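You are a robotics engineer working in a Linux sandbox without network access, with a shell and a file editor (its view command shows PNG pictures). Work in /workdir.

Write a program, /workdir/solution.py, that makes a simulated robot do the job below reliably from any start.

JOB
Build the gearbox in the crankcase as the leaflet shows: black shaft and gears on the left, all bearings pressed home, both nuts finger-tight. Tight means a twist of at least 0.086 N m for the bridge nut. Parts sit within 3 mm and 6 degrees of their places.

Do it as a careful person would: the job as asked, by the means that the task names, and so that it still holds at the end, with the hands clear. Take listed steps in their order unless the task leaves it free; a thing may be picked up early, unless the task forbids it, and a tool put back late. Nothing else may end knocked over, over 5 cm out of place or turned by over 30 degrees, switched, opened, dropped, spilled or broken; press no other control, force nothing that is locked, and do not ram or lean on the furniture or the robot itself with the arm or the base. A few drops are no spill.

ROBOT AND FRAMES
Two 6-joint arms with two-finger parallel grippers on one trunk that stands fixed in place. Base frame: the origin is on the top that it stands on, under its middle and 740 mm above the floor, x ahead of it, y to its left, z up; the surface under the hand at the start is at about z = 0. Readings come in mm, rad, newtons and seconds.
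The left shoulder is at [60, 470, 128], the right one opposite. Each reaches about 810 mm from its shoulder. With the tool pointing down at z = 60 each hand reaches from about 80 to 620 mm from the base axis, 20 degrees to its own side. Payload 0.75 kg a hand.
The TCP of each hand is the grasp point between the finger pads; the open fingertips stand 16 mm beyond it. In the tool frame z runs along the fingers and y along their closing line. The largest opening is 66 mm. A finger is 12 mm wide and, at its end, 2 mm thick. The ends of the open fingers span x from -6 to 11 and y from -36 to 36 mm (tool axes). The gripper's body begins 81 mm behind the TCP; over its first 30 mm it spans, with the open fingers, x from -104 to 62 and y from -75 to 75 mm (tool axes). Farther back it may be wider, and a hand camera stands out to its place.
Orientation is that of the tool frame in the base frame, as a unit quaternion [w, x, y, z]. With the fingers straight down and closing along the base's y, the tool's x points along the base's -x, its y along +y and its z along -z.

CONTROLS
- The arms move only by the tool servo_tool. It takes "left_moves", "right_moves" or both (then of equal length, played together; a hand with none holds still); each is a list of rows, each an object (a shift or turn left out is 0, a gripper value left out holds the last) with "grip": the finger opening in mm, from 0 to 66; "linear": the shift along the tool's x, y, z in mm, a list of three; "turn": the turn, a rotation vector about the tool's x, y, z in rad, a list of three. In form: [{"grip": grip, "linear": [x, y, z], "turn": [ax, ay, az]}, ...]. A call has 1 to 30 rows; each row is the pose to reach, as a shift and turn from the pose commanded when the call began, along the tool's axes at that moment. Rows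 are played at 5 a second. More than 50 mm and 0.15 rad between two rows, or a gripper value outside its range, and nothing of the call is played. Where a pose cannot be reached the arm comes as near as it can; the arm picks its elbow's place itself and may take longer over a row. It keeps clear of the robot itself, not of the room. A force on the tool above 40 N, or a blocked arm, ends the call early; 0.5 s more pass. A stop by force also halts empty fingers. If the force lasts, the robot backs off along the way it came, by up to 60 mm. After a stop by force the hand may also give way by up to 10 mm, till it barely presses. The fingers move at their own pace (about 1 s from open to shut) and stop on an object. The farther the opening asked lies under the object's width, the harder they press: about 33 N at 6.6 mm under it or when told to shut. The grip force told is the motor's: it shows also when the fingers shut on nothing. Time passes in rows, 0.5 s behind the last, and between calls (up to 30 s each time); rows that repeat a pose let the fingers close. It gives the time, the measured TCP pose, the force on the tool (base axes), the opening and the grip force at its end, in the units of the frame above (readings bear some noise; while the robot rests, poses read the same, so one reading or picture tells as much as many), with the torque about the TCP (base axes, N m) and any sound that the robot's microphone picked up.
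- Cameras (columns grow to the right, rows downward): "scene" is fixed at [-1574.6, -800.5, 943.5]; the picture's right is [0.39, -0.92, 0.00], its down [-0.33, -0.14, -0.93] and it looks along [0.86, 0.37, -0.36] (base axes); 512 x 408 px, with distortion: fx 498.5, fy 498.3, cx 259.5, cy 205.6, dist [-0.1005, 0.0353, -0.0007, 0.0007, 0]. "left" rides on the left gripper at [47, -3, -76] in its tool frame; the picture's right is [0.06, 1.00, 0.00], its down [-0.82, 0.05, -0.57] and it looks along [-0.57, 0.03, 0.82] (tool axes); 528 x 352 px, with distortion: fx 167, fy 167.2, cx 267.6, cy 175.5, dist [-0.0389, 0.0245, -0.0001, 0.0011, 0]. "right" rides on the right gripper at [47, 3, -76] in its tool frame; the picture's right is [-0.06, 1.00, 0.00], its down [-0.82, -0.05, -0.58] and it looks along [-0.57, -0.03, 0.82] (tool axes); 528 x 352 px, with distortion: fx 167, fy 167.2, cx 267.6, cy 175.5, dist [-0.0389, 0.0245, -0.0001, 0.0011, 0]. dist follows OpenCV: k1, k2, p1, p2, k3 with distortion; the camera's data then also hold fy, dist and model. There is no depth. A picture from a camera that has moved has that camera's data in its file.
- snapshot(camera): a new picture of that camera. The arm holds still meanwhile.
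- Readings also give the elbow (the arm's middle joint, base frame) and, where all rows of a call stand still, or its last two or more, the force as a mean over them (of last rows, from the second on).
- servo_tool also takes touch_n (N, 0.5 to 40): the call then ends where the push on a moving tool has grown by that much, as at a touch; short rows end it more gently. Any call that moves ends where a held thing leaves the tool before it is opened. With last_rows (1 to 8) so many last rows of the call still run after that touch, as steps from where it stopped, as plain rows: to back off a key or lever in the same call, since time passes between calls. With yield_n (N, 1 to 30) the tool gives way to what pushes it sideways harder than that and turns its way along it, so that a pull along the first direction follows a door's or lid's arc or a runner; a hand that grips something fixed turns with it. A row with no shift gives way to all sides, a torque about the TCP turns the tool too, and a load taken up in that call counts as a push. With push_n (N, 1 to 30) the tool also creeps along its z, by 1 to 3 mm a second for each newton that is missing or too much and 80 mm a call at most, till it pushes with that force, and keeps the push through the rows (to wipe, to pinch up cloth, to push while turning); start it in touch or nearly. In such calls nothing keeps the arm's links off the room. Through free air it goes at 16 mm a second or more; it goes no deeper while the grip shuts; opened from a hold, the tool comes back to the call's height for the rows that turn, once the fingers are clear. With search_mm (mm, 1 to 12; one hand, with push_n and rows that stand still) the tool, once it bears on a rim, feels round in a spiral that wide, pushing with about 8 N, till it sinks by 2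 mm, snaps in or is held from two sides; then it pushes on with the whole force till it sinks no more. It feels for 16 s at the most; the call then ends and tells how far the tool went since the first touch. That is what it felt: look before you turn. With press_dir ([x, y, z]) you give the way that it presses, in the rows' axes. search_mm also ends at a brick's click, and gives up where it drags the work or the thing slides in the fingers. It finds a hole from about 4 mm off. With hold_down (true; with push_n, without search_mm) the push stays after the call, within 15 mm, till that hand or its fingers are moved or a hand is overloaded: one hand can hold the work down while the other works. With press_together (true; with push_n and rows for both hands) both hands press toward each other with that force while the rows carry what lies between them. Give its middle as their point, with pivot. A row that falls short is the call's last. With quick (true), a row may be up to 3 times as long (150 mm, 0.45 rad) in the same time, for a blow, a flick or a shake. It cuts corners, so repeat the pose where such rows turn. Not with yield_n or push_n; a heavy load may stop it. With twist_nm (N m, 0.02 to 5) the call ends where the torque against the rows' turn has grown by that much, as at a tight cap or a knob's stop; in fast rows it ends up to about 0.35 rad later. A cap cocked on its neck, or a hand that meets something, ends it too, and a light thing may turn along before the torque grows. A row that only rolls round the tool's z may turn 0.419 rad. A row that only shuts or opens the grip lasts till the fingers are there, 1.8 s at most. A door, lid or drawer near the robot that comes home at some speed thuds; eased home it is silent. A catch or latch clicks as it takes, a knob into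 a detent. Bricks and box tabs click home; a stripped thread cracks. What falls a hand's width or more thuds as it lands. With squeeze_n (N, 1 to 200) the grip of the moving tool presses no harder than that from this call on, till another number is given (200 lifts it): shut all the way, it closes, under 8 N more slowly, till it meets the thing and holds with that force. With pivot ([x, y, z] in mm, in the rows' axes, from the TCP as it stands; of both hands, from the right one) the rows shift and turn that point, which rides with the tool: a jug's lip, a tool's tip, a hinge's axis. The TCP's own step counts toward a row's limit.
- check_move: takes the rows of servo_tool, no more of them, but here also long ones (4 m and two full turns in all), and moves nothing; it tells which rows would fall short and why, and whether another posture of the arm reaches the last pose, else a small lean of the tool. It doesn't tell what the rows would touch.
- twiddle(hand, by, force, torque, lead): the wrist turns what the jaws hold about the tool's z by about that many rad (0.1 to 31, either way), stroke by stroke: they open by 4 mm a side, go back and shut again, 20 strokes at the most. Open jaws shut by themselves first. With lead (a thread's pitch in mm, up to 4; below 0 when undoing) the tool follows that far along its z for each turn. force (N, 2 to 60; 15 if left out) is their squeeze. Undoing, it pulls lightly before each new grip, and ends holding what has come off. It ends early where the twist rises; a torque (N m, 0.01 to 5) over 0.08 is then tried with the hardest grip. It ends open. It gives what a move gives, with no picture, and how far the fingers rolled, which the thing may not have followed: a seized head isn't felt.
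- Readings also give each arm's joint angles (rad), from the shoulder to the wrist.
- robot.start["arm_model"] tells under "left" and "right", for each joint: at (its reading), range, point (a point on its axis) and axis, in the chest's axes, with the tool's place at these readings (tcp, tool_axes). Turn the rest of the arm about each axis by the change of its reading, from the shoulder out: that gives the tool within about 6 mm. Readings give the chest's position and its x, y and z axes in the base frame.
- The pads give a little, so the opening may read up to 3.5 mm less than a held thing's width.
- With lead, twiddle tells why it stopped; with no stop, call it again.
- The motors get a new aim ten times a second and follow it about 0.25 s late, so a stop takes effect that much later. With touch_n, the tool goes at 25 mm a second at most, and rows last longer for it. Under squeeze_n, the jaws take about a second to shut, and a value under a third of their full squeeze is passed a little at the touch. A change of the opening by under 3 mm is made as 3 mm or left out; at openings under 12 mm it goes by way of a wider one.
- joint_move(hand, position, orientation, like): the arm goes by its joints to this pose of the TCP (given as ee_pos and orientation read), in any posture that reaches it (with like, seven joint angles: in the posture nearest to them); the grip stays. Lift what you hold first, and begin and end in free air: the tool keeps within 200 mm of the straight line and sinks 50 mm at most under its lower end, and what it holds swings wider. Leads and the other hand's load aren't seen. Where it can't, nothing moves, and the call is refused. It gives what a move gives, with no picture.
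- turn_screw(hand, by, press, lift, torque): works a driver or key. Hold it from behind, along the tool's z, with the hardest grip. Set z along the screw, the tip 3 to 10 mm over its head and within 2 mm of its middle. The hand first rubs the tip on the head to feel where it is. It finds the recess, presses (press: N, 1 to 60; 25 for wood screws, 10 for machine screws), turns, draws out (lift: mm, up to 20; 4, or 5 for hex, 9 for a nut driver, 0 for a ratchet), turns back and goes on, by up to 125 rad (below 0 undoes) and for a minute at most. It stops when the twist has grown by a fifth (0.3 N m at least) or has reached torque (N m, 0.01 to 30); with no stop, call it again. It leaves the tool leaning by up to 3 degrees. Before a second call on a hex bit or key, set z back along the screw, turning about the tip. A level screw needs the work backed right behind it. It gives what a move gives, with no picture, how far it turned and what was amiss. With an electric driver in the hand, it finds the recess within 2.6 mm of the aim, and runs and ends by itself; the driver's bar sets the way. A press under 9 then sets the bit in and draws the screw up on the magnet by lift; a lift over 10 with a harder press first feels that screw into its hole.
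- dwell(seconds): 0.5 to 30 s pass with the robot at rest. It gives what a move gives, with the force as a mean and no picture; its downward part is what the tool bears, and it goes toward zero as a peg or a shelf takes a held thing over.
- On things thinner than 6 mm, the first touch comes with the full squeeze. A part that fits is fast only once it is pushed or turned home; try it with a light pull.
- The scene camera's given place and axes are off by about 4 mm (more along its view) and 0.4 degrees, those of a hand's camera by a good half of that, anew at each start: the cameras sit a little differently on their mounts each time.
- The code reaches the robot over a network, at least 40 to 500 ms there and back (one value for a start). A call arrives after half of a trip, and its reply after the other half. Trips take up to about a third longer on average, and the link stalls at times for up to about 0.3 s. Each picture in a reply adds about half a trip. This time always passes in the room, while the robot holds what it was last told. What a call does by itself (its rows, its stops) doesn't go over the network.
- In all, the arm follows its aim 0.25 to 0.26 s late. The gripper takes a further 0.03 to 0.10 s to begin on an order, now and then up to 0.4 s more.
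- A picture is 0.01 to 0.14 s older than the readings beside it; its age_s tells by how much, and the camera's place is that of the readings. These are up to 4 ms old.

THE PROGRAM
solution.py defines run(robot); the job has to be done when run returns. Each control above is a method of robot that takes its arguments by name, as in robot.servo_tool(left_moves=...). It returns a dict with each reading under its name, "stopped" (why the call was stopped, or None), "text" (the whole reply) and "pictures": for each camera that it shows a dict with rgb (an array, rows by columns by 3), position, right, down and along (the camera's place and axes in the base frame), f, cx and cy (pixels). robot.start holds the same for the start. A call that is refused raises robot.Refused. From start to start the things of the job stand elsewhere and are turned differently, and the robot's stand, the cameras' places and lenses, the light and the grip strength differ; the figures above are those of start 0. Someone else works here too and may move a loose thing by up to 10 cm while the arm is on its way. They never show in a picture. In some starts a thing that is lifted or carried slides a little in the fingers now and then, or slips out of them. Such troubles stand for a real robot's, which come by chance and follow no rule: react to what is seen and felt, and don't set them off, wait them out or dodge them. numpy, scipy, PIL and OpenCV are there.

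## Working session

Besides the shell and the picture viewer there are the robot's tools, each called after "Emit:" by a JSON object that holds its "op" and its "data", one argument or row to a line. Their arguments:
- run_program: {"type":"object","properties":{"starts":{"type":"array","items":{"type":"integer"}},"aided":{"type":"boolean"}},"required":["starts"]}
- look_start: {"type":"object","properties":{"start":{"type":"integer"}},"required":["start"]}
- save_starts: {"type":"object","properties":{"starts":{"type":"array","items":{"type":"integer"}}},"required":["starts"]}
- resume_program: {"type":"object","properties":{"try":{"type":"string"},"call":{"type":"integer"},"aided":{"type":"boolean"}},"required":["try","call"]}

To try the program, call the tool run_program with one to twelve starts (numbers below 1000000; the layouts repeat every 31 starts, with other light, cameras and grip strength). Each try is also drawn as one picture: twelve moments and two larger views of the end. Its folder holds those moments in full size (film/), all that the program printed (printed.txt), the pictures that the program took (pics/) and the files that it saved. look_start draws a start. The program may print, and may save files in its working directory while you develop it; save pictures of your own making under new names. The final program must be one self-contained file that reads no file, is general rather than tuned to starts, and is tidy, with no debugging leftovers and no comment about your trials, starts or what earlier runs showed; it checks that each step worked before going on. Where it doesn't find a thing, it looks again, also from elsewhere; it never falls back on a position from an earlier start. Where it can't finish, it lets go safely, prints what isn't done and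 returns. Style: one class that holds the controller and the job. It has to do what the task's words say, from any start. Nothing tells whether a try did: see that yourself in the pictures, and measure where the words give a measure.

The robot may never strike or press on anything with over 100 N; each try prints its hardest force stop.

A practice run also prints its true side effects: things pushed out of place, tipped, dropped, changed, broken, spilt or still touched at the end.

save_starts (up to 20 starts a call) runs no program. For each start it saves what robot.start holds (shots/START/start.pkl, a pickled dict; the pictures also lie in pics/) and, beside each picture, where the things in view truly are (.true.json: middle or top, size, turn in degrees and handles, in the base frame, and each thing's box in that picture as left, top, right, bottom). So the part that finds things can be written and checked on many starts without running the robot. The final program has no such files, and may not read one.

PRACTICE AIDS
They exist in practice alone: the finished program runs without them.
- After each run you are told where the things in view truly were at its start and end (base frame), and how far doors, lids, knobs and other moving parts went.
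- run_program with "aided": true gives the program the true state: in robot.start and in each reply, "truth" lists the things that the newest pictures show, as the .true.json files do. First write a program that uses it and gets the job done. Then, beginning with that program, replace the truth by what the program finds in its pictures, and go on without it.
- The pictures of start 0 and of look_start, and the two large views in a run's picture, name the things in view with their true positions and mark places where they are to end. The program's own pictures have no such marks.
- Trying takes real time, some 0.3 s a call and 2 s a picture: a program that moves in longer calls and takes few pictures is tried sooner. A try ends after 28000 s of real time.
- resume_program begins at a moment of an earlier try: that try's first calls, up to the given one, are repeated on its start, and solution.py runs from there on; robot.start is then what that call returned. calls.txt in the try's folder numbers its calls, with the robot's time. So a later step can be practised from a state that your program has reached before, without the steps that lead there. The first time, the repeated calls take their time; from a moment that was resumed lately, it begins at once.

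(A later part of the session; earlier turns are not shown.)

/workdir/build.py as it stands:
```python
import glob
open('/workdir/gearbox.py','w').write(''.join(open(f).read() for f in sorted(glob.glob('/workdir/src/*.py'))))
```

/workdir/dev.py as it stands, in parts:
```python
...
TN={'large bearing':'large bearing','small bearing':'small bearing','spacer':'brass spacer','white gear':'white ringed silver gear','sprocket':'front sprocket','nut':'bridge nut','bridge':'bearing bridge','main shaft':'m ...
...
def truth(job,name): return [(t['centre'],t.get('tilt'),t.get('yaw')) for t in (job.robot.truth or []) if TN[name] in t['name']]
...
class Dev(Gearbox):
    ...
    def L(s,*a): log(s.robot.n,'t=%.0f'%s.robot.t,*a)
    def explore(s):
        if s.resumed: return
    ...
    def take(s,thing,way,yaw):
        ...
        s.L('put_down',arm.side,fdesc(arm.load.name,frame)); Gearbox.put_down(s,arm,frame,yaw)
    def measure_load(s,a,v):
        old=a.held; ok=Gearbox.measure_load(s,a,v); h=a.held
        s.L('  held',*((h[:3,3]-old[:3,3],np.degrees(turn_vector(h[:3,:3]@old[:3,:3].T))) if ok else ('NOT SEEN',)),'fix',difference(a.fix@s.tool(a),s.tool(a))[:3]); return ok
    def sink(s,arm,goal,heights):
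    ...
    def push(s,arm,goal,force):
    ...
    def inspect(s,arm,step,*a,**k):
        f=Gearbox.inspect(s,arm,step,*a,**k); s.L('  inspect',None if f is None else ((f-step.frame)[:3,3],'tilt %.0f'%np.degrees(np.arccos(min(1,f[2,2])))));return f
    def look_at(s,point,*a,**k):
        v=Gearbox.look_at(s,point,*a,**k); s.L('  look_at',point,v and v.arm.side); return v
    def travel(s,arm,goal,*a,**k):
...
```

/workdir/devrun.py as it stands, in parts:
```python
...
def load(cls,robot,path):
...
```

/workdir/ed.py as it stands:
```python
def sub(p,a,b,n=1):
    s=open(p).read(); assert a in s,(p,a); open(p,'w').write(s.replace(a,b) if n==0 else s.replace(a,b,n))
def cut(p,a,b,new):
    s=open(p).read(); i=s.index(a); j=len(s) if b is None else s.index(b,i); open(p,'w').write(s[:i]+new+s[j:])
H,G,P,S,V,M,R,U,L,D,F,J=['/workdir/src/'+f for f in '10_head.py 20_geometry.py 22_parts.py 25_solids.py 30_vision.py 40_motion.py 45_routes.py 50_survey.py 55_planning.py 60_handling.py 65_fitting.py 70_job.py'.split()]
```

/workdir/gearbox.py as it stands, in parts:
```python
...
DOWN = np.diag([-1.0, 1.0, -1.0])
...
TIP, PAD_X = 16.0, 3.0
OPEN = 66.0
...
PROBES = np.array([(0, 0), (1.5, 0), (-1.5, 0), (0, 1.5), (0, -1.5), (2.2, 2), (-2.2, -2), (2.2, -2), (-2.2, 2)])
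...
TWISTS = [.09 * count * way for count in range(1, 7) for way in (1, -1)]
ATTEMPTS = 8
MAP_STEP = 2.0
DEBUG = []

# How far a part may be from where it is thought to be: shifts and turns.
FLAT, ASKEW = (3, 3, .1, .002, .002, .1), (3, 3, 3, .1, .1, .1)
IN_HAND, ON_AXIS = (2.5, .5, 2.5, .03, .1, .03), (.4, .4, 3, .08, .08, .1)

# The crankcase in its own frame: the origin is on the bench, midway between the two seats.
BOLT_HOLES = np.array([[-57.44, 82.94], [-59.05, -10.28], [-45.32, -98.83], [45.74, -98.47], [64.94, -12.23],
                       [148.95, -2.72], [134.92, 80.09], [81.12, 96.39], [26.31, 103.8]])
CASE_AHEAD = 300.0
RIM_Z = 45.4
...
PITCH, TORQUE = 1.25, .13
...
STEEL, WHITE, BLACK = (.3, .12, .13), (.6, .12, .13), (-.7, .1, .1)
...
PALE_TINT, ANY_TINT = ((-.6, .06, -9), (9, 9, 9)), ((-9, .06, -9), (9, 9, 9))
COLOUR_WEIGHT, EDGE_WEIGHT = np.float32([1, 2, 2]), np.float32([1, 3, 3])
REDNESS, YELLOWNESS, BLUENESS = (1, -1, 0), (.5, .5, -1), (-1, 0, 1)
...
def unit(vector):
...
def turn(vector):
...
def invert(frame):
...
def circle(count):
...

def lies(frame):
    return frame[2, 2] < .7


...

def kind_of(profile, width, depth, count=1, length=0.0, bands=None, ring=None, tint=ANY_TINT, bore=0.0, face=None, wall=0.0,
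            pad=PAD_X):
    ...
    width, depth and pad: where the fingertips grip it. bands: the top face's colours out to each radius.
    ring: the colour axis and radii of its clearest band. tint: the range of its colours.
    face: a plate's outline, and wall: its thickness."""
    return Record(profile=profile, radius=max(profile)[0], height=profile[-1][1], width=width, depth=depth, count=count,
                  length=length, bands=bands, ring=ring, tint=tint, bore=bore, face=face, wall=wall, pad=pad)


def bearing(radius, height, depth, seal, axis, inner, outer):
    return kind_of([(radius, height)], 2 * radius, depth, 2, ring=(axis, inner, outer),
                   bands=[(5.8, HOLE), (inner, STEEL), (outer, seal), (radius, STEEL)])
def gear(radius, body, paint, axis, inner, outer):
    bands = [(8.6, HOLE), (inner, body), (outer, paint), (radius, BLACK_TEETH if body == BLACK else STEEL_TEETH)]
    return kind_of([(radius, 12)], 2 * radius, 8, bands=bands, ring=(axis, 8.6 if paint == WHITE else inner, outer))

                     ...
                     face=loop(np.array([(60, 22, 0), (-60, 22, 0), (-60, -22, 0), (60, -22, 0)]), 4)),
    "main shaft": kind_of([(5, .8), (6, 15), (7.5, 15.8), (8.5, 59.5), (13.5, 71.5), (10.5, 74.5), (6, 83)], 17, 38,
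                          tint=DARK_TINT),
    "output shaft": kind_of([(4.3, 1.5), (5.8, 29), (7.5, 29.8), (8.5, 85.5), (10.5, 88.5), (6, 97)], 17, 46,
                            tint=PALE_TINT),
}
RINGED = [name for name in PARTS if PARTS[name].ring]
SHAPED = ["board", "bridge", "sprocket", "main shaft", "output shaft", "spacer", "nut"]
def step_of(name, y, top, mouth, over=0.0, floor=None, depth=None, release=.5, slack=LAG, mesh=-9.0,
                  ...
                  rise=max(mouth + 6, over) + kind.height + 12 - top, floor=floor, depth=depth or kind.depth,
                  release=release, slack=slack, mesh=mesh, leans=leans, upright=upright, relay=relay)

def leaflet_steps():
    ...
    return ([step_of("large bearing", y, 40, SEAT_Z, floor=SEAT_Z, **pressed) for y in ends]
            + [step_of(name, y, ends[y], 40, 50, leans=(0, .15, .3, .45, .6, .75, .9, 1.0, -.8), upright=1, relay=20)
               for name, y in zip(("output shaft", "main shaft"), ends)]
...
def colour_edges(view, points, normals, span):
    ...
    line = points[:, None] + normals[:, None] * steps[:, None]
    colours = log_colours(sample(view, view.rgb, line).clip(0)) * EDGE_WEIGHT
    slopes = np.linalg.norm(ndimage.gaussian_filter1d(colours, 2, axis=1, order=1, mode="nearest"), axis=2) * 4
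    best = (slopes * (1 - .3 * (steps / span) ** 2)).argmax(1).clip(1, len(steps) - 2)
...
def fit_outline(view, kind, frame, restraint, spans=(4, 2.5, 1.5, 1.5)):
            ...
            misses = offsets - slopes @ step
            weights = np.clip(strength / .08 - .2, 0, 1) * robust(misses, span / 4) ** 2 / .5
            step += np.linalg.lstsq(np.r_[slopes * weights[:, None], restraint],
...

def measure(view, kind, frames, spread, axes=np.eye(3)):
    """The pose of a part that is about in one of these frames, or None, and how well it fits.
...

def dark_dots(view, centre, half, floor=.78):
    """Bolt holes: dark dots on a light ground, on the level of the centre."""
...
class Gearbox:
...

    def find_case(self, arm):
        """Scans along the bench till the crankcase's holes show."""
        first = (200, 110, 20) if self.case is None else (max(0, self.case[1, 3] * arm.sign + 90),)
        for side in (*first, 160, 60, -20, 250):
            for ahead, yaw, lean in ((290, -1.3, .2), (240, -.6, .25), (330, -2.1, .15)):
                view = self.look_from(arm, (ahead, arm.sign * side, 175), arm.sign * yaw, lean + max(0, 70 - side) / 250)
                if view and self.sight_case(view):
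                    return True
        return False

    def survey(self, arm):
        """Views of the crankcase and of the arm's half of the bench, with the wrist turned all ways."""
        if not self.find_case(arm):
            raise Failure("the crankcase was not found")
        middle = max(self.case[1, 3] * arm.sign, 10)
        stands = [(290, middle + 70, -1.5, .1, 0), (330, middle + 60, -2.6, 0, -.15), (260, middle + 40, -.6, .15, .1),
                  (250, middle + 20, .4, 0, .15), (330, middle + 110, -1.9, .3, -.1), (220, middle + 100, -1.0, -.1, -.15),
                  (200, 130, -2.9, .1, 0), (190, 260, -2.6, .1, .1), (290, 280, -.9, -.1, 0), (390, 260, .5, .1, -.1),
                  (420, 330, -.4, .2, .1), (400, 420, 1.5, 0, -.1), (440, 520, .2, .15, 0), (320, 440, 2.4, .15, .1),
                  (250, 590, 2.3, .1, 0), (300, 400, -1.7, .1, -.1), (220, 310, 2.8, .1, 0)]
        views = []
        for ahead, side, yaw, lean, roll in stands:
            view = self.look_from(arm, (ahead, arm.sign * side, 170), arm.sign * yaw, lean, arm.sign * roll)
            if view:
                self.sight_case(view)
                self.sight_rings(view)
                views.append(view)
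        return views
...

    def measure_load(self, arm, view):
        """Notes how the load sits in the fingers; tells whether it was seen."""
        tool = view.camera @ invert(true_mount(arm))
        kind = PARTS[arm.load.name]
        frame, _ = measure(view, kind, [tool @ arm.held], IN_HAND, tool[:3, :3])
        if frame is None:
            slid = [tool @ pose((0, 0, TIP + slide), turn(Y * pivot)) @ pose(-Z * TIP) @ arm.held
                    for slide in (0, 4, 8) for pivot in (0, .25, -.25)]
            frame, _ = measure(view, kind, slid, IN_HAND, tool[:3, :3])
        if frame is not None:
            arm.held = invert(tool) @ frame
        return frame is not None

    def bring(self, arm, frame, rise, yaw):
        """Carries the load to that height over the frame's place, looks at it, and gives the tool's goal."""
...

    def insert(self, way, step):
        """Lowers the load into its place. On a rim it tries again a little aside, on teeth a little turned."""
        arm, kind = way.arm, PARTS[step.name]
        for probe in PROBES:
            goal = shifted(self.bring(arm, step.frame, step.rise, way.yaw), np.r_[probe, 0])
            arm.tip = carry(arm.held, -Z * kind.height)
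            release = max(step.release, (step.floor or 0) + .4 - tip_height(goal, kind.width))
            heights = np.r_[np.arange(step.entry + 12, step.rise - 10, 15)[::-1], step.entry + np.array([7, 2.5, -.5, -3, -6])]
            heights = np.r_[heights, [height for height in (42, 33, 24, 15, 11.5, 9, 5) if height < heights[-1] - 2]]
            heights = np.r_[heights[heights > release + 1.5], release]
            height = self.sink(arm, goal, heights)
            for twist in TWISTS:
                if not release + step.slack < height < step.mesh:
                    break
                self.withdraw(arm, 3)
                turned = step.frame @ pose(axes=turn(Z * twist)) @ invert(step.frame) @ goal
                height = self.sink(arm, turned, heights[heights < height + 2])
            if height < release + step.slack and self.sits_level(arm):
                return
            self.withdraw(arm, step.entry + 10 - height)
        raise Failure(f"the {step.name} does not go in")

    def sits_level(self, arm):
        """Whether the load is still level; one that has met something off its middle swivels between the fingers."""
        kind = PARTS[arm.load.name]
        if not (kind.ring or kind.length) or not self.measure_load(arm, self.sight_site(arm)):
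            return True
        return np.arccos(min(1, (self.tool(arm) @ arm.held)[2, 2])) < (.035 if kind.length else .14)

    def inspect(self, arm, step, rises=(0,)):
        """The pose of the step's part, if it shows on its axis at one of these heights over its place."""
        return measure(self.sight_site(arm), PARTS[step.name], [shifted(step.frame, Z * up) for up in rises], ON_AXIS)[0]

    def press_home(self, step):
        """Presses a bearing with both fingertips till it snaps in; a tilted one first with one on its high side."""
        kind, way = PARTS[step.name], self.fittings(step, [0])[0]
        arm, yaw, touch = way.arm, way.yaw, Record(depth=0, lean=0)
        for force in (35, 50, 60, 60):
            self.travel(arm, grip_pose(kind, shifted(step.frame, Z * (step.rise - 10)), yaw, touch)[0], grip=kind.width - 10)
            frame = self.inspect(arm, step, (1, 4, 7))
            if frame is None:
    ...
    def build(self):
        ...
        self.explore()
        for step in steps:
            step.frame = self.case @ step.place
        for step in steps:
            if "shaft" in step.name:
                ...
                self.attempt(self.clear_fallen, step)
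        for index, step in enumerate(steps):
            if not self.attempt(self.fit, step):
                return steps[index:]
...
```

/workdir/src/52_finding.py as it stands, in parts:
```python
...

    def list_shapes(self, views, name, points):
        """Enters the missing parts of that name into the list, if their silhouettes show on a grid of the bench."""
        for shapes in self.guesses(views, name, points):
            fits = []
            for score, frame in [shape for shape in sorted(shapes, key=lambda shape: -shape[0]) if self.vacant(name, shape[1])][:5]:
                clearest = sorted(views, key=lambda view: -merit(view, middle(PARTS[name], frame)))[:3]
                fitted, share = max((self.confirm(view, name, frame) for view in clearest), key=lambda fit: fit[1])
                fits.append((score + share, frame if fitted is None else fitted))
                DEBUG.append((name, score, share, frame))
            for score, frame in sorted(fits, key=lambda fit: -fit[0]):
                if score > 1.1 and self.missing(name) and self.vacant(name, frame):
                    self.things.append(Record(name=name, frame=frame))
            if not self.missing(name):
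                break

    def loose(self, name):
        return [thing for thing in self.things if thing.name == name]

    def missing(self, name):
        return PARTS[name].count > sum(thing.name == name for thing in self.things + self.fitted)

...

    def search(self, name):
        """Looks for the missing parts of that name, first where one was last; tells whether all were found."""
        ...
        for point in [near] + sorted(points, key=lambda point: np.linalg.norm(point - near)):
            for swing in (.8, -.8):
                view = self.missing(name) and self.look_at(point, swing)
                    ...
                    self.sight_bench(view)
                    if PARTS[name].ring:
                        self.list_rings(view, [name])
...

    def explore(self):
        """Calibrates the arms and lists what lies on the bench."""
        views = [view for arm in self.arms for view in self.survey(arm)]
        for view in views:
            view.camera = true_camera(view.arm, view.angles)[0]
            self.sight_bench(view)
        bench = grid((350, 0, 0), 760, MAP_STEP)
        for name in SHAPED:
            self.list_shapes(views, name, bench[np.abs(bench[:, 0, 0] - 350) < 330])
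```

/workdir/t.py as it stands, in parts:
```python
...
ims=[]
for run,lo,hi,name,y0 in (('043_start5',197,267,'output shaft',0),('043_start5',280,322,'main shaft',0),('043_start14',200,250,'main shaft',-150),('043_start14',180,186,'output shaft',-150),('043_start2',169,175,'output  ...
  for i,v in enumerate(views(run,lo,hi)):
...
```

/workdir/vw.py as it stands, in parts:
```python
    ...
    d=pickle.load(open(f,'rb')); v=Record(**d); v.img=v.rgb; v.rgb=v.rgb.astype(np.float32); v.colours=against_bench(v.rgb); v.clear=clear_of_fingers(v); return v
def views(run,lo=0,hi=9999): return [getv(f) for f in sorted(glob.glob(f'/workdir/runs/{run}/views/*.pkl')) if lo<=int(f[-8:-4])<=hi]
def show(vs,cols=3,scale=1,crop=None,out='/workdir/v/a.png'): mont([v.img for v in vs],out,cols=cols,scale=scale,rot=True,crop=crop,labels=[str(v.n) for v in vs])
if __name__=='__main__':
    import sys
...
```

View /workdir/v/a.png

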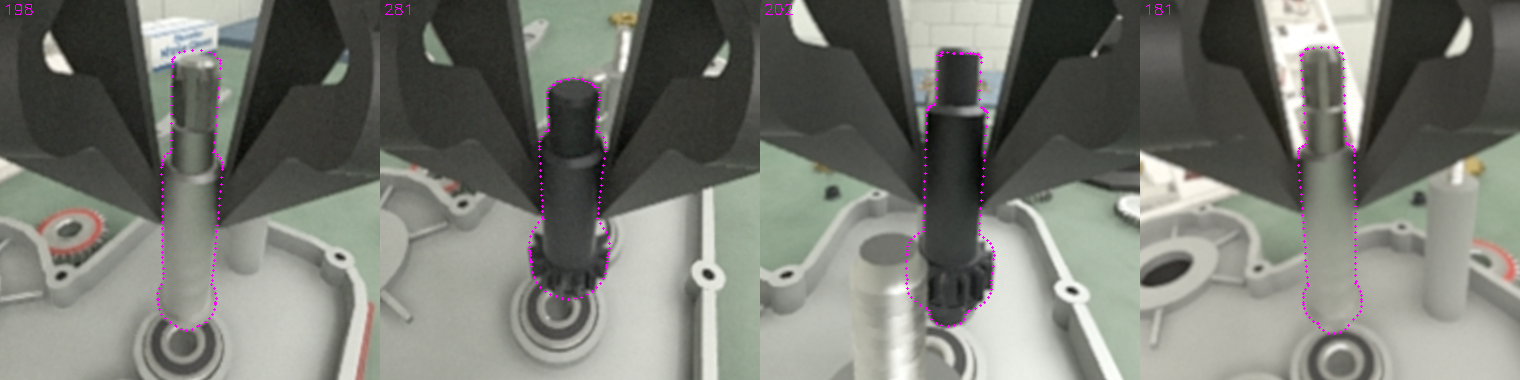

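```bash
cd /workdir; cat > t_hand.py <<'EOF'
"""in-hand fit against truth, along/across line of sight"""
from vw import *
import gearbox as gb
from dev import TN
def cases(runs,names):
  out=[]
  for run in runs:
    for f in sorted(glob.glob(f'/workdir/runs/{run}/views/*.pkl')):
      d=pickle.load(open(f,'rb')); a=d['arm']
      if a.load is None or a.load.name not in names or not d['truth']: continue
      v=getv(f); v.run=run
      if fixed(v)<2: continue
      v.name=a.load.name; v.tool=v.camera@invert(true_mount(a)); v.f0=v.tool@a.held
      y0=CASEY[int(run.split('start')[1])%31]
      v.toworld=pose((276.2,y0,0))@invert(v.case)
      ts=[t for t in v.truth if TN[v.name] in t['name'] and np.linalg.norm(t['centre']-carry(v.toworld,middle(PARTS[v.name],v.f0)))<12]
      if ts: v.t=ts[0]; out.append(v)
  return out
CASEY={14:-150,5:0,2:150,10:50,3:150}
def lin_edges(power):
  def colour_edges(view, points, normals, span):
    steps = np.arange(-span - .5, span + .6, .25)
    line = points[:, None] + normals[:, None] * steps[:, None]
    rgb=(sample(view, view.rgb, line).clip(0)+20)**power
    colours = np.dstack([rgb.mean(2),rgb[...,0]-rgb[...,1],rgb[...,2]-rgb[...,1]])/rgb.mean((1,2),keepdims=True)/power* EDGE_WEIGHT
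    slopes = np.linalg.norm(ndimage.gaussian_filter1d(colours, 2, axis=1, order=1, mode="nearest"), axis=2) * 4
    best = (slopes * (1 - .3 * (steps / span) ** 2)).argmax(1).clip(1, len(steps) - 2)
    before, here, after = (slopes[np.arange(len(points)), best + k] for k in (-1, 0, 1))
    offsets = steps[best] + np.clip(.25 * (after - before) / np.maximum(4 * here - 2 * before - 2 * after, 1e-6), -.3, .3)
    return offsets, here * (np.abs(offsets) < span)
  return colour_edges
def report(vs,fit):
  for name in sorted({v.name for v in vs}):
    E=[]
    for v in vs:
      if v.name!=name: continue
      k=PARTS[name]; f,sh=fit(v)
      if f is None: E.append([np.nan]*5); continue
      e=middle(k,f)-carry(invert(v.toworld),v.t['centre']); s=unit(middle(k,f)-v.camera[:3,3]); r=v.tool[:3,1]
      E.append([e@s,e@np.cross(r,s),e@r,np.degrees(np.arccos(min(1,f[2,2])))-v.t['tilt'],sh])
    E=np.array(E); print('  %-18s n %d fail %d'%(name,len(E),np.isnan(E[:,0]).sum()),'mean',np.nanmean(E,0),'sd',np.nanstd(E,0))
if __name__=='__main__':
  vs=cases(['043_start5','043_start14','043_start2'],['main shaft','output shaft','spacer'])
  fit=lambda v:measure(v,PARTS[v.name],[v.f0],IN_HAND,v.tool[:3,:3])
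  print('log'); report(vs,fit)
  for p in(1,1.6,2.2):
    gb.colour_edges=lin_edges(p); print(p); report(vs,fit)
EOF
python3 t_hand.py; rm -f log.txt
```

```text
log
  main shaft         n 10 fail 0 mean [ 1.7 -1.   0.3 -0.5  0.7] sd [1.1 0.5 0.4 1.3 0.1]
  output shaft       n 10 fail 0 mean [ 1.3 -0.1  0.4 -0.3  0.9] sd [0.8 0.6 0.3 0.5 0. ]
  spacer             n 15 fail 0 mean [ 1.5 -0.3  0.1  1.9  0.8] sd [0.9 0.3 0.5 3.4 0.1]
1
  main shaft         n 10 fail 0 mean [ 1.1 -1.1  0.2 -0.4  0.6] sd [1.1 0.4 0.4 1.4 0. ]
  output shaft       n 10 fail 0 mean [ 0.4 -0.2  0.4 -0.5  0.9] sd [0.6 0.5 0.3 0.6 0. ]
  spacer             n 15 fail 0 mean [-0.  -0.4  0.2  0.1  0.9] sd [0.8 0.3 0.4 2.1 0.1]
1.6
  main shaft         n 10 fail 0 mean [ 0.4 -1.1  0.2 -0.4  0.7] sd [1.  0.3 0.4 1.2 0. ]
  output shaft       n 10 fail 0 mean [ 0.1 -0.1  0.4 -0.6  0.9] sd [0.6 0.5 0.3 0.9 0. ]
  spacer             n 15 fail 0 mean [-0.9 -0.5  0.2 -0.3  0.9] sd [0.7 0.3 0.4 1.1 0.1]
2.2
  main shaft         n 10 fail 0 mean [ 0.2 -1.3  0.2 -0.8  0.7] sd [1.  0.5 0.4 1.4 0. ]
  output shaft       n 10 fail 0 mean [-0.3 -0.2  0.4 -0.5  0.8] sd [0.6 0.5 0.3 1.1 0. ]
  spacer             n 15 fail 0 mean [-1.  -0.5  0.2  0.   0.8] sd [0.8 0.3 0.3 0.7 0.1]
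```

```bash
cd /workdir; python3 - <<'EOF'
from ed import *
sub(V,"""    colours = log_colours(sample(view, view.rgb, line).clip(0)) * EDGE_WEIGHT
""","""    rgb = sample(view, view.rgb, line).clip(0) + 20
    colours = rgb @ EDGE_AXES / rgb.mean((1, 2), keepdims=True)
""")
sub(H,"COLOUR_WEIGHT, EDGE_WEIGHT = np.float32([1, 2, 2]), np.float32([1, 3, 3])","COLOUR_WEIGHT, EDGE_AXES = np.float32([1, 2, 2]), np.float32([(.33, .33, .33), (3, -3, 0), (0, -3, 3)]).T")
EOF
python3 build.py; (python3 off.py 043_start2 > v/o2.txt &  python3 off.py 043_start14 > v/o14.txt; wait); cat v/o2.txt; grep -v "spacer\|nut" v/o14.txt
```

```text
time 53.447526931762695 45
board          [411. 359.   8.] tilt   0 yaw   90 score 0.81 share 1.00
board          [412. 359.   8.] tilt   0 yaw   97 score 0.64 share 1.00
board          [410. 359.   8.] tilt   0 yaw   82 score 0.64 share 1.00
board          [406. 361.   8.] tilt   0 yaw   75 score 0.52 share 0.45
board          [410. 387.   8.] tilt   0 yaw   97 score 0.50 share 0.79
bridge         [ 434. -211.    5.] tilt   0 yaw   37 score 0.78 share 1.00
bridge         [ 189. -621.    5.] tilt   0 yaw    7 score 0.53 share 0.51
bridge         [ 276. -570.    5.] tilt   0 yaw    0 score 0.52 share 0.52
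bridge         [ 414. -226.    5.] tilt   0 yaw   45 score 0.52 share 0.46
bridge         [ 455. -194.    5.] tilt   0 yaw   30 score 0.51 share 0.45
sprocket       [ 134. -263.    6.] tilt   0 yaw    0 score 0.87 share 0.81
main shaft     [411. 394.  49.] tilt   0 yaw    0 score -0.25 share 0.55
main shaft     [412. 324.  49.] tilt   0 yaw    0 score -0.35 share 0.60
main shaft     [559. 400.  42.] tilt   0 yaw    0 score 0.54 share 0.52
main shaft     [ 177. -593.   42.] tilt   0 yaw    0 score 0.48 share 0.45
main shaft     [592. 407.  12.] tilt  96 yaw   15 score 0.65 share 0.57
main shaft     [592. 407.  12.] tilt  96 yaw    7 score 0.62 share 0.59
main shaft     [586. 405.  12.] tilt  96 yaw -165 score 0.54 share 0.51
main shaft     [586. 405.  12.] tilt  96 yaw -173 score 0.53 share 0.60
main shaft     [593. 408.  12.] tilt  96 yaw   22 score 0.53 share 0.48
output shaft   [412. 324.  56.] tilt   0 yaw    0 score 0.65 share 0.77
output shaft   [411. 394.  56.] tilt   0 yaw    0 score 0.42 share 0.47
spacer         [415. 458.   4.] tilt   0 yaw    0 score 0.93 share 0.96
spacer         [363. 465.   4.] tilt   0 yaw    0 score 0.89 share 1.00
spacer         [ 119. -632.    4.] tilt   0 yaw    0 score 0.43 share 0.45
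nut            [ 320. -186.    5.] tilt   0 yaw    0 score 0.97 share 1.00
nut            [ 326. -351.    5.] tilt   0 yaw    0 score 0.87 share 1.00
nut            [ 171. -594.    5.] tilt   0 yaw    0 score 0.58 share 0.50
nut            [ 154. -600.    5.] tilt   0 yaw    0 score 0.52 share 0.66
nut            [ 540. -646.    5.] tilt   0 yaw    0 score 0.48 share 0.70
missing [] extra []
time 45.62213492393494 45
board          [408.  70.   8.] tilt   0 yaw   90 score 0.80 share 0.96
board          [407.  70.   8.] tilt   0 yaw   82 score 0.63 share 0.94
board          [407.  70.   8.] tilt   0 yaw   97 score 0.61 share 0.96
board          [407.  70.   8.] tilt   0 yaw   75 score 0.53 share 0.45
board          [407.  71.   8.] tilt   0 yaw  105 score 0.47 share 0.45
bridge         [ 172. -648.    5.] tilt   0 yaw  165 score 0.62 share 0.49
bridge         [ 182. -650.    5.] tilt   0 yaw  158 score 0.54 share 0.45
bridge         [ 197. -656.    5.] tilt   0 yaw  172 score 0.45 share 0.45
bridge         [ 201. -657.    5.] tilt   0 yaw  150 score 0.41 share 0.45
sprocket       [ 412. -415.    6.] tilt   0 yaw    0 score 0.89 share 0.97
main shaft     [407. 105.  49.] tilt   0 yaw    0 score -0.29 share 0.45
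main shaft     [407.  35.  49.] tilt   0 yaw    0 score -0.35 share 0.67
main shaft     [457. 139.  42.] tilt   0 yaw    0 score 0.57 share 0.82
main shaft     [375. 617.  42.] tilt   0 yaw    0 score 0.50 share 0.45
main shaft     [294. 645.  42.] tilt   0 yaw    0 score 0.46 share 0.45
main shaft     [371. 645.  42.] tilt   0 yaw    0 score 0.46 share 0.45
output shaft   [407.  35.  56.] tilt   0 yaw    0 score 0.65 share 0.88
output shaft   [407. 105.  56.] tilt   0 yaw    0 score 0.18 share 0.45
missing [] extra []
```

```bash
cd /workdir; python3 - <<'EOF'
from ed import *
N='/workdir/src/52_finding.py'
cut(V,"def measure(view","def dark_dots",'''def restraint_of(frame, spread, pivot):
    """What a shift and turn in the frame cost, the spread being along and about the pivot's axes."""
    local = invert(pivot) @ frame
    rows = np.kron(np.eye(2), local[:3, :3])
    rows[:3, 3:] = np.cross(local[:3, 3], local[:3, :3].T).T
    return rows / np.array(spread)[:, None]


def measure(view, kind, frames, spread, pivot=None):
    """The pose of a part that is about in one of these frames, or None, and how well it fits.

    Poses far beyond the spread, or from frames after the first, have to fit clearly better."""
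    if kind is PARTS["sprocket"]:
        frames = [frame @ pose(axes=turn(Z * quarter * np.pi / 26)) for frame in frames for quarter in (0, 1, -1, 2)]
    fits = []
    for index, (frame, slack) in enumerate([(frames[0], 1)] + [(frame, 5) for frame in frames]):
        restraint = restraint_of(frame, spread, pose(frame[:3, 3]) if pivot is None else pivot) / slack
        if kind.rings and unit(carry(invert(frame), view.camera[:3, 3]))[2] > .45:
            fitted, share = max((fit_ring(view, ring, frame, restraint) for ring in kind.rings), key=lambda fit: fit[1])
        else:
            fitted, share = fit_outline(view, kind, frame, restraint)
        fits.append((share - .1 * (index > 0), share, fitted))
    _, share, fitted = max(fits, key=lambda fit: fit[0])
    return fitted if share > .45 else None, share


''')
sub(V,"robust(misses, span / 4) ** 2 / .5","robust(misses, span / 4) ** 2")
sub(P,"bands=None, ring=None,","bands=None, rings=(),")
sub(P,"    ring: the colour axis and radii of its clearest band.","    rings: the colour axis and radii of its clearest bands.")
sub(P,"bands=bands, ring=ring,","bands=bands, rings=rings,")
sub(P,"ring=(axis, inner, outer),","rings=[(axis, inner, outer)],")
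sub(P,"""    return kind_of([(radius, 12)], 2 * radius, 8, bands=bands, ring=(axis, 8.6 if paint == WHITE else inner, outer))""",
"""    return kind_of([(radius, 12)], 2 * radius, 8, bands=bands, rings=[(axis, inner, outer)] + [(axis, 8.6, outer)] * (paint == WHITE))""")
sub(P,"PARTS[name].ring]","PARTS[name].rings]")
sub(N,"PARTS[name].ring:","PARTS[name].rings:")
sub(H,"IN_HAND, ON_AXIS = (2.5, .5, 2.5, .03, .1, .03), (.4, .4, 3, .08, .08, .1)","IN_HAND, ON_AXIS = (.5, .25, .5, .01, .05, .01), (.3, .3, 2, .02, .02, .1)")
cut(D,"    def measure_load","    def bring",'''    def measure_load(self, arm, view):
        """Notes how the load sits in the fingers, where it may have swivelled or slid; tells whether it was seen."""
        kind, tool = PARTS[arm.load.name], view.camera @ invert(true_mount(arm))
        pads = tool @ pose((kind.pad, 0, TIP))
        frames = [shifted(pads @ pose(axes=turn(Y * swivel)) @ invert(pads) @ tool @ arm.held, -Z * slide)
                  for slide in (0, 4, 8) for swivel in (0, .25, -.25)]
        frame, _ = measure(view, kind, frames, IN_HAND, pads)
        if frame is not None:
            arm.held = invert(tool) @ frame
        return frame is not None

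''')
# views from over a point
cut(N,"    def look_at","    def search",'''    def look_at(self, point, swing=0.0, arms=None, height=155, lean=0.0, roll=0.0):
        """A view from over a point, from the side that swing chooses; None where no arm gets there."""
        for arm in arms or sorted(self.arms, key=lambda arm: np.linalg.norm(point - arm.shoulder)):
            x, y, _ = point - arm.shoulder
            for more, turned in ((0, 0), (.25, 0), (0, 1), (0, -1), (.5, 0), (.75, 0), (.5, -swing)):
                goal = tool_pose(point, np.arctan2(y, x), lean + more) @ pose(axes=turn(X * roll) @ turn(-Z * (swing + turned)))
                if self.travel(arm, goal @ pose(-Z * height / np.cos(lean + more)), grip=OPEN, room=10):
                    return self.look(arm)
        return None

''')
cut(U,"    def find_case",None,'''    def find_case(self, arm):
        """Scans along the bench till the crankcase's holes show."""
        first = [] if self.case is None else [self.case[1, 3]] * 2
        for index, side in enumerate(first + [arm.sign * side for side in (60, -60, 180, 0, 120, -120, 260, -180)]):
            for swing in (-.6, .9):
                view = self.look_at(np.array([CASE_AHEAD, side, RIM_Z]), arm.sign * swing * (1 + index % 2), [arm], 150)
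                if view and self.sight_case(view):
                    return True
        return False

    def survey(self, arm):
        """Views of the crankcase and of the arm's half of the bench, with the wrist turned all ways."""
        if not self.find_case(arm):
            raise Failure("the crankcase was not found")
        views = []
        for ahead, side, swing, lean, roll in CASE_STANDS + BENCH_STANDS:
            if (ahead, side, swing, lean, roll) in CASE_STANDS:
                point = carry(self.case, (ahead, arm.sign * side, RIM_Z))
                view = self.look_at(point, arm.sign * swing, [arm], 135, lean, arm.sign * roll)
            else:
                view = self.look_from(arm, (ahead, arm.sign * side, 170), arm.sign * swing, lean, arm.sign * roll)
            if view:
                self.sight_case(view)
                self.sight_rings(view)
                views.append(view)
        return views
''')
sub(H,"MAP_STEP = 2.0\n",'''MAP_STEP = 2.0

# Stands of the left hand for the survey, at the crankcase and over the bench: x, y, yaw, lean and roll.
CASE_STANDS = [(20, 50, -.4, .1, 0), (40, 30, -1.6, 0, -.15), (-10, 20, .5, .25, .1), (10, 0, 1.6, 0, .15),
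               (50, 70, -.9, .35, -.1), (0, 40, 2.4, .1, -.1)]
BENCH_STANDS = [(200, 130, -2.9, .1, 0), (190, 260, -2.6, .1, .1), (290, 280, -.9, -.1, 0), (390, 260, .5, .1, -.1),
                (420, 330, -.4, .2, .1), (400, 420, 1.5, 0, -.1), (440, 520, .2, .15, 0), (320, 440, 2.4, .15, .1),
                (250, 590, 2.3, .1, 0), (300, 400, -1.7, .1, -.1), (220, 310, 2.8, .1, 0)]
''')
cut(N,"    def list_shapes","    def loose",'''    def list_shapes(self, views, name, points):
        """Enters the missing parts of that name into the list, if their silhouettes show on a grid of the bench.

        Gives the places where they show less clearly."""
        fits = []
        for shapes in self.guesses(views, name, points):
            for score, frame in [shape for shape in sorted(shapes, key=lambda shape: -shape[0]) if self.vacant(name, shape[1])][:5]:
                clearest = sorted(views, key=lambda view: -merit(view, middle(PARTS[name], frame)))[:3]
                fitted, share = max((self.confirm(view, name, frame) for view in clearest), key=lambda fit: fit[1])
                fits.append((score + share, share > .6, frame if fitted is None else fitted))
                DEBUG.append((name, score, share, frame))
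            fits.sort(key=lambda fit: -fit[0])
            for score, clear, frame in fits:
                if score > 1.25 and clear and self.missing(name) and self.vacant(name, frame):
                    self.things.append(Record(name=name, frame=frame))
            if not self.missing(name):
                break
        return [middle(PARTS[name], frame) * (1, 1, 0) for _, _, frame in fits if self.vacant(name, frame)]

''')
cut(N,"    def explore",None,'''    def explore(self):
        """Calibrates the arms and lists what lies on the bench."""
        views = [view for arm in self.arms for view in self.survey(arm)]
        for view in views:
            view.camera = true_camera(view.arm, view.angles)[0]
            self.sight_bench(view)
        bench = grid((350, 0, 0), 760, MAP_STEP)
        for name in SHAPED:
            for place in self.list_shapes(views, name, bench[np.abs(bench[:, 0, 0] - 350) < 330])[:1]:
                self.last_seen[name] = place
''')
sub(N,"for swing in (.8, -.8):","for swing in (.8, -.8, 2.2) if point is near else (.8, -.8):")

cut(F,"    def insert",None,'''    def insert(self, way, step):
        """Lowers the load into its place. On a rim it tries again a little aside, on teeth a little turned."""
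        arm, kind, height = way.arm, PARTS[step.name], step.rise
        self.bring(arm, step.frame, step.rise, way.yaw)
        for probe in PROBES:
            goal = shifted(self.carrying(arm, step.frame, way.yaw), np.r_[probe, 0])
            arm.tip = carry(arm.held, -Z * kind.height)
            release = max(step.release, (step.floor or 0) + .4 - tip_height(goal, kind.width))
            heights = np.r_[np.arange(step.entry + 12, height, 13)[::-1], step.entry + np.array([7, 2.5, -.5, -3, -6])]
            heights = np.r_[heights, [height for height in (42, 33, 24, 15, 11.5, 9, 5) if height < heights[-1] - 2]]
            heights = np.r_[heights[heights > release + 1.5], release]
            height = self.sink(arm, goal, heights)
            for twist in TWISTS:
                if not release + step.slack < height < step.mesh:
                    break
                self.withdraw(arm, 3)
                turned = step.frame @ pose(axes=turn(Z * twist)) @ invert(step.frame) @ goal
                height = self.sink(arm, turned, heights[heights < height + 2])
            if height < release + step.slack and self.sits_level(arm):
                return
            rise = max(6, step.entry + 15 - height)
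            self.withdraw(arm, rise)
            self.measure_load(arm, self.sight_site(arm))
            height += rise
        self.withdraw(arm, max(0, step.rise - height))
        raise Failure(f"the {step.name} does not go in")

    def sits_level(self, arm):
        """Whether the load is still level; one that has met something off its middle swivels between the fingers."""
        kind = PARTS[arm.load.name]
        if not (kind.rings or kind.length) or not self.measure_load(arm, self.sight_site(arm)):
            return True
        return tilt_of(self.tool(arm) @ arm.held) < (.035 if kind.length else .17)

    def inspect(self, arm, step):
        """The pose of the step's part against its place, if it shows on its axis there or somewhat higher."""
        frames = [shifted(step.frame, Z * up) for up in np.arange(0, min(step.entry, 45) + 3, 4)]
        frame, _ = measure(self.sight_site(arm), PARTS[step.name], frames, ON_AXIS)
        if frame is None:
            return None
        offset = invert(step.frame) @ frame
        return offset if np.hypot(*middle(PARTS[step.name], offset)[:2]) < 3 and -3 < offset[2, 3] < step.entry + 4 else None

    def check(self, step):
        """The same, looking from as many sides as it takes."""
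        for swing in (0, 1.2, -1.2):
            view = self.look_at(step.frame[:3, 3], swing, height=max(step.rise + 10, 165 - step.frame[2, 3]))
            offset = view and self.inspect(view.arm, step)
            if offset is not None:
                return offset
        return None

    def press(self, step, offset, force):
        """Presses a part down with both fingertips; a tilted one with one of them on its high side. Gives its new offset."""
        kind, way = PARTS[step.name], self.fittings(step, [0])[0]
        arm, yaw = way.arm, way.yaw
        if tilt_of(offset) > .08 and not kind.length:
            yaw += wrap(np.arctan2(offset[1, 2], offset[0, 2]) + np.pi / 2 - yaw, np.pi)
        goal = grip_pose(kind, shifted(step.frame, Z * max(offset[2, 3], 0)), yaw, Record(depth=0, lean=0))[0]
        if self.travel(arm, shifted(goal, Z * 25), grip=2 if "shaft" in step.name else np.clip(kind.width - 10, 18, 26)):
            self.sight_site(arm)
            self.push(arm, goal, force)
            self.withdraw(arm, 15)
        offset = self.inspect(arm, step)
        return self.check(step) if offset is None else offset

    def tighten(self, arm, step, offset):
        """Runs a nut down its stud till it stops twice running at the torque."""
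        kind, stops = PARTS[step.name], 0
        for _ in range(9):
            if offset is not None:
                yaw = heading(invert(step.frame) @ self.tool(arm) @ pose(axes=DOWN))
                grip = arm.fix @ grip_pose(kind, shifted(step.frame, Z * max(offset[2, 3], 0)), yaw, Record(depth=kind.depth, lean=0))[0]
                if np.linalg.norm((grip - self.tool(arm))[:3, 3]) > 2:
                    self.steer(arm, grip)
            stopped = self.call("twiddle", hand=arm.side, by=2 if stops else 18, lead=PITCH, torque=TORQUE)
            arm.command = arm.angles.copy()
            offset = self.inspect(arm, step)
            stops = stops + 1 if stopped and "twist" in stopped and (offset is None or offset[2, 3] < 2) else 0
            if stops == 2:
                return
        raise Failure("the nut does not tighten")

    def set_in(self, step, offset):
        """Puts the step's part in, taking it from the bench or from where it has stuck. Gives its new offset."""
        kind = PARTS[step.name]
        if offset is None:
            way = self.fetch(step)
        else:
            way = self.fittings(step, step.leans)[0]
            self.take(Record(name=step.name, frame=step.frame @ offset), way, way.yaw - heading(offset))
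        arm, self.snapped = way.arm, False
        self.insert(way, step)
        self.forget(self.unload(arm) if step.name == "nut" else self.let_go(arm, 4 if step.floor else 7))
        if step.name == "nut":
            self.tighten(arm, step, None)
            step.tight = True
        self.withdraw(arm, max(step.depth + 15, step.rise - kind.height))
        offset = self.inspect(arm, step)
        return self.check(step) if offset is None else offset

    def fit(self, step):
        """Does one step of the leaflet, or what is left of it, and checks it."""
        offset = self.check(step) if step.begun else None
        step.begun = True
        if offset is None or offset[2, 3] > (9 if step.floor else 5) or step.name == "nut" and not step.tight:
            offset = self.set_in(step, offset)
        for force in (35, 50, 60) if step.floor else (15,):
            loose = offset is not None and (offset[2, 3] > 1.5 or tilt_of(offset) > .08) and step.name != "nut"
            if offset is not None and (not self.snapped if step.floor else loose):
                offset = self.press(step, offset, force)
        if offset is None or offset[2, 3] > (1.5 if step.floor and not self.snapped else 3.5):
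            raise Failure(f"the {step.name} is not in its place")
        self.fitted.append(Record(name=step.name, frame=step.frame))
''')
sub(P,"release=release, slack=slack,","release=release, slack=slack, begun=False, tight=False,")
sub(P,"leans=(0, .15, .3, .45, .6, .75, .9, 1.0, -.8), upright=1, relay=20)","leans=(0, .15, .3, .45, .6, .75, .9, 1.0, -.8), upright=1, relay=20, slack=3.5)")
sub(P,"def lies(frame):","def tilt_of(frame):\n    return np.arccos(min(1, frame[2, 2]))\n\n\ndef lies(frame):") if 'def lies' in open(P).read() else sub(G,"def lies(frame):","def tilt_of(frame):\n    return np.arccos(min(1, frame[2, 2]))\n\n\ndef lies(frame):")
sub(J,"""        for index, step in enumerate(steps):
""","""        for name in PARTS:
            self.search(name)
        for index, step in enumerate(steps):
""")
sub(J,"""        for name in PARTS:
            self.search(name)
""","""        for step in steps:
            self.search(step.name)
""")
EOF
python3 - <<'EOF'
from ed import *
sub('/workdir/dev.py',"""((f-step.frame)[:3,3],'tilt %.0f'%np.degrees(np.arccos(min(1,f[2,2])))));return f""","""(f[:3,3],'tilt %.0f'%np.degrees(tilt_of(f))));return f""")
sub('/workdir/dev.py',"""'fix',difference(a.fix@s.tool(a),s.tool(a))[:3]); return ok""","""'mid',middle(PARTS[a.load.name],invert(a.fix)@s.tool(a)@h)-s.case[:3,3],truth(s,a.load.name)); return ok""")
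EOF
python3 build.py; cat > t.py <<'EOF'
from t_hand import *
vs=cases(['043_start5','043_start14','043_start2'],list(PARTS))
def fit(v):
    j=Gearbox.__new__(Gearbox); a=v.arm; old=a.held; ok=j.measure_load(a,v); f=v.tool@a.held; a.held=old
    return (f,1) if ok else (None,0)
report(vs,fit)
EOF
python3 t.py; rm -f log.txt
```

```text
  blue black gear    n 2 fail 0 mean [-0.1 -0.2  0.1 -0.   1. ] sd [0.2 0.1 0.  0.4 0. ]
  blue silver gear   n 1 fail 0 mean [-0.2 -0.1  0.5 -0.1  1. ] sd [0. 0. 0. 0. 0.]
  large bearing      n 15 fail 0 mean [ 0.3 -0.3  0.1 -0.2  1. ] sd [0.3 0.4 0.3 0.4 0. ]
  main shaft         n 10 fail 0 mean [ 0.8 -0.9  0.3  1.   1. ] sd [1.1 0.6 0.4 4.2 0. ]
  output shaft       n 10 fail 0 mean [ 1.1 -0.2  0.4 -0.5  1. ] sd [1.  0.6 0.3 0.7 0. ]
  red black gear     n 1 fail 0 mean [-0.3  0.   0.4 -0.9  1. ] sd [0. 0. 0. 0. 0.]
  red silver gear    n 1 fail 0 mean [ 0.4  0.6 -0.1 -0.2  1. ] sd [0. 0. 0. 0. 0.]
  spacer             n 15 fail 0 mean [ 0.9 -0.4  0.  -0.3  1. ] sd [0.6 0.3 0.5 2.5 0. ]
  white gear         n 2 fail 0 mean [ 0.1  0.  -0.   0.3  1. ] sd [0.1 0.1 0.1 0.3 0. ]
  yellow black gear  n 2 fail 0 mean [0.2 0.2 0.1 0.5 1. ] sd [0.1 0.4 0.3 0.5 0. ]
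  yellow silver gear n 1 fail 0 mean [ 0.  -0.2  0.3 -0.5  1. ] sd [0. 0. 0. 0. 0.]
```

```bash
cd /workdir; cat > t.py <<'EOF'
from t_hand import *
vs=cases(['043_start5','043_start14'],['main shaft'])
def rect(v,f,k,S=7):
    eye=carry(invert(f),v.camera[:3,3]); side=unit(np.cross(Z,eye*(1,1,0)))
    u=np.arange(-18*S,18*S)/S; d=np.arange(-12*S,(k.height+12)*S)/S
    pts=carry(f,side*u[None,:,None]-Z*d[:,None,None])
    im=(255*(sample(v,v.rgb,pts).clip(0,255)/255)**.6).astype(np.uint8).copy()
    P,_=outline(v,k,f); n=unit(eye*(1,1,0)); L=carry(invert(f),P); L=eye+(L-eye)*(-(eye@n)/((L-eye)@n))[:,None]
    for p in L: cv2.circle(im,(int((p@side+18)*S),int((-p[2]+12)*S)),1,(255,0,255),-1)
    return im
ims=[]
for v in vs:
    k=PARTS[v.name]; j=Gearbox.__new__(Gearbox); a=v.arm; ok=j.measure_load(a,v); f=v.tool@a.held
    e=middle(k,f)-carry(invert(v.toworld),v.t['centre']); print(v.n,e,np.degrees(tilt_of(f)),v.t['tilt'],v.t['foot_top_z'],v.t['size'])
    if v.n in(281,316,202,220,233,210): ims.append(rect(v,shifted(f,-e),k))
sheet(ims,6)
EOF
python3 t.py; rm -f log.txt
```

```text
281 [ 0.2 -0.3  0.4] 1.1059995208549223 1 [60.0, 144.0] [28.0, 27.0, 83.0]
289 [ 0.5 -1.7  0.4] 0.8905037259569097 3 [60.0, 145.0] [28.0, 27.0, 83.0]
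297 [ 0.3 -1.6  0. ] 0.5693041241977413 2 [62.0, 146.0] [28.0, 27.0, 83.0]
306 [ 0.4 -2.  -0.1] 2.492004592298548 3 [58.0, 143.0] [28.0, 27.0, 83.0]
316 [ 0.9 -2.3 -0.8] 0.45935914909246645 1 [62.0, 145.0] [28.0, 27.0, 83.0]
202 [ 0.1 -0.7 -0.7] 0.85082768994845 1 [60.0, 144.0] [28.0, 27.0, 83.0]
210 [0.7 0.5 1. ] 11.320866058607793 1 [59.0, 143.0] [28.0, 27.0, 83.0]
220 [1. 1. 1.] 7.7285482432898185 0 [56.0, 139.0] [28.0, 27.0, 83.0]
233 [ 1.  -1.6  0. ] 1.981981334225446 6 [74.0, 161.0] [28.0, 27.0, 83.0]
242 [ 0.3 -2.4  0.5] 2.4924502098037196 2 [52.0, 136.0] [28.0, 27.0, 83.0]
```

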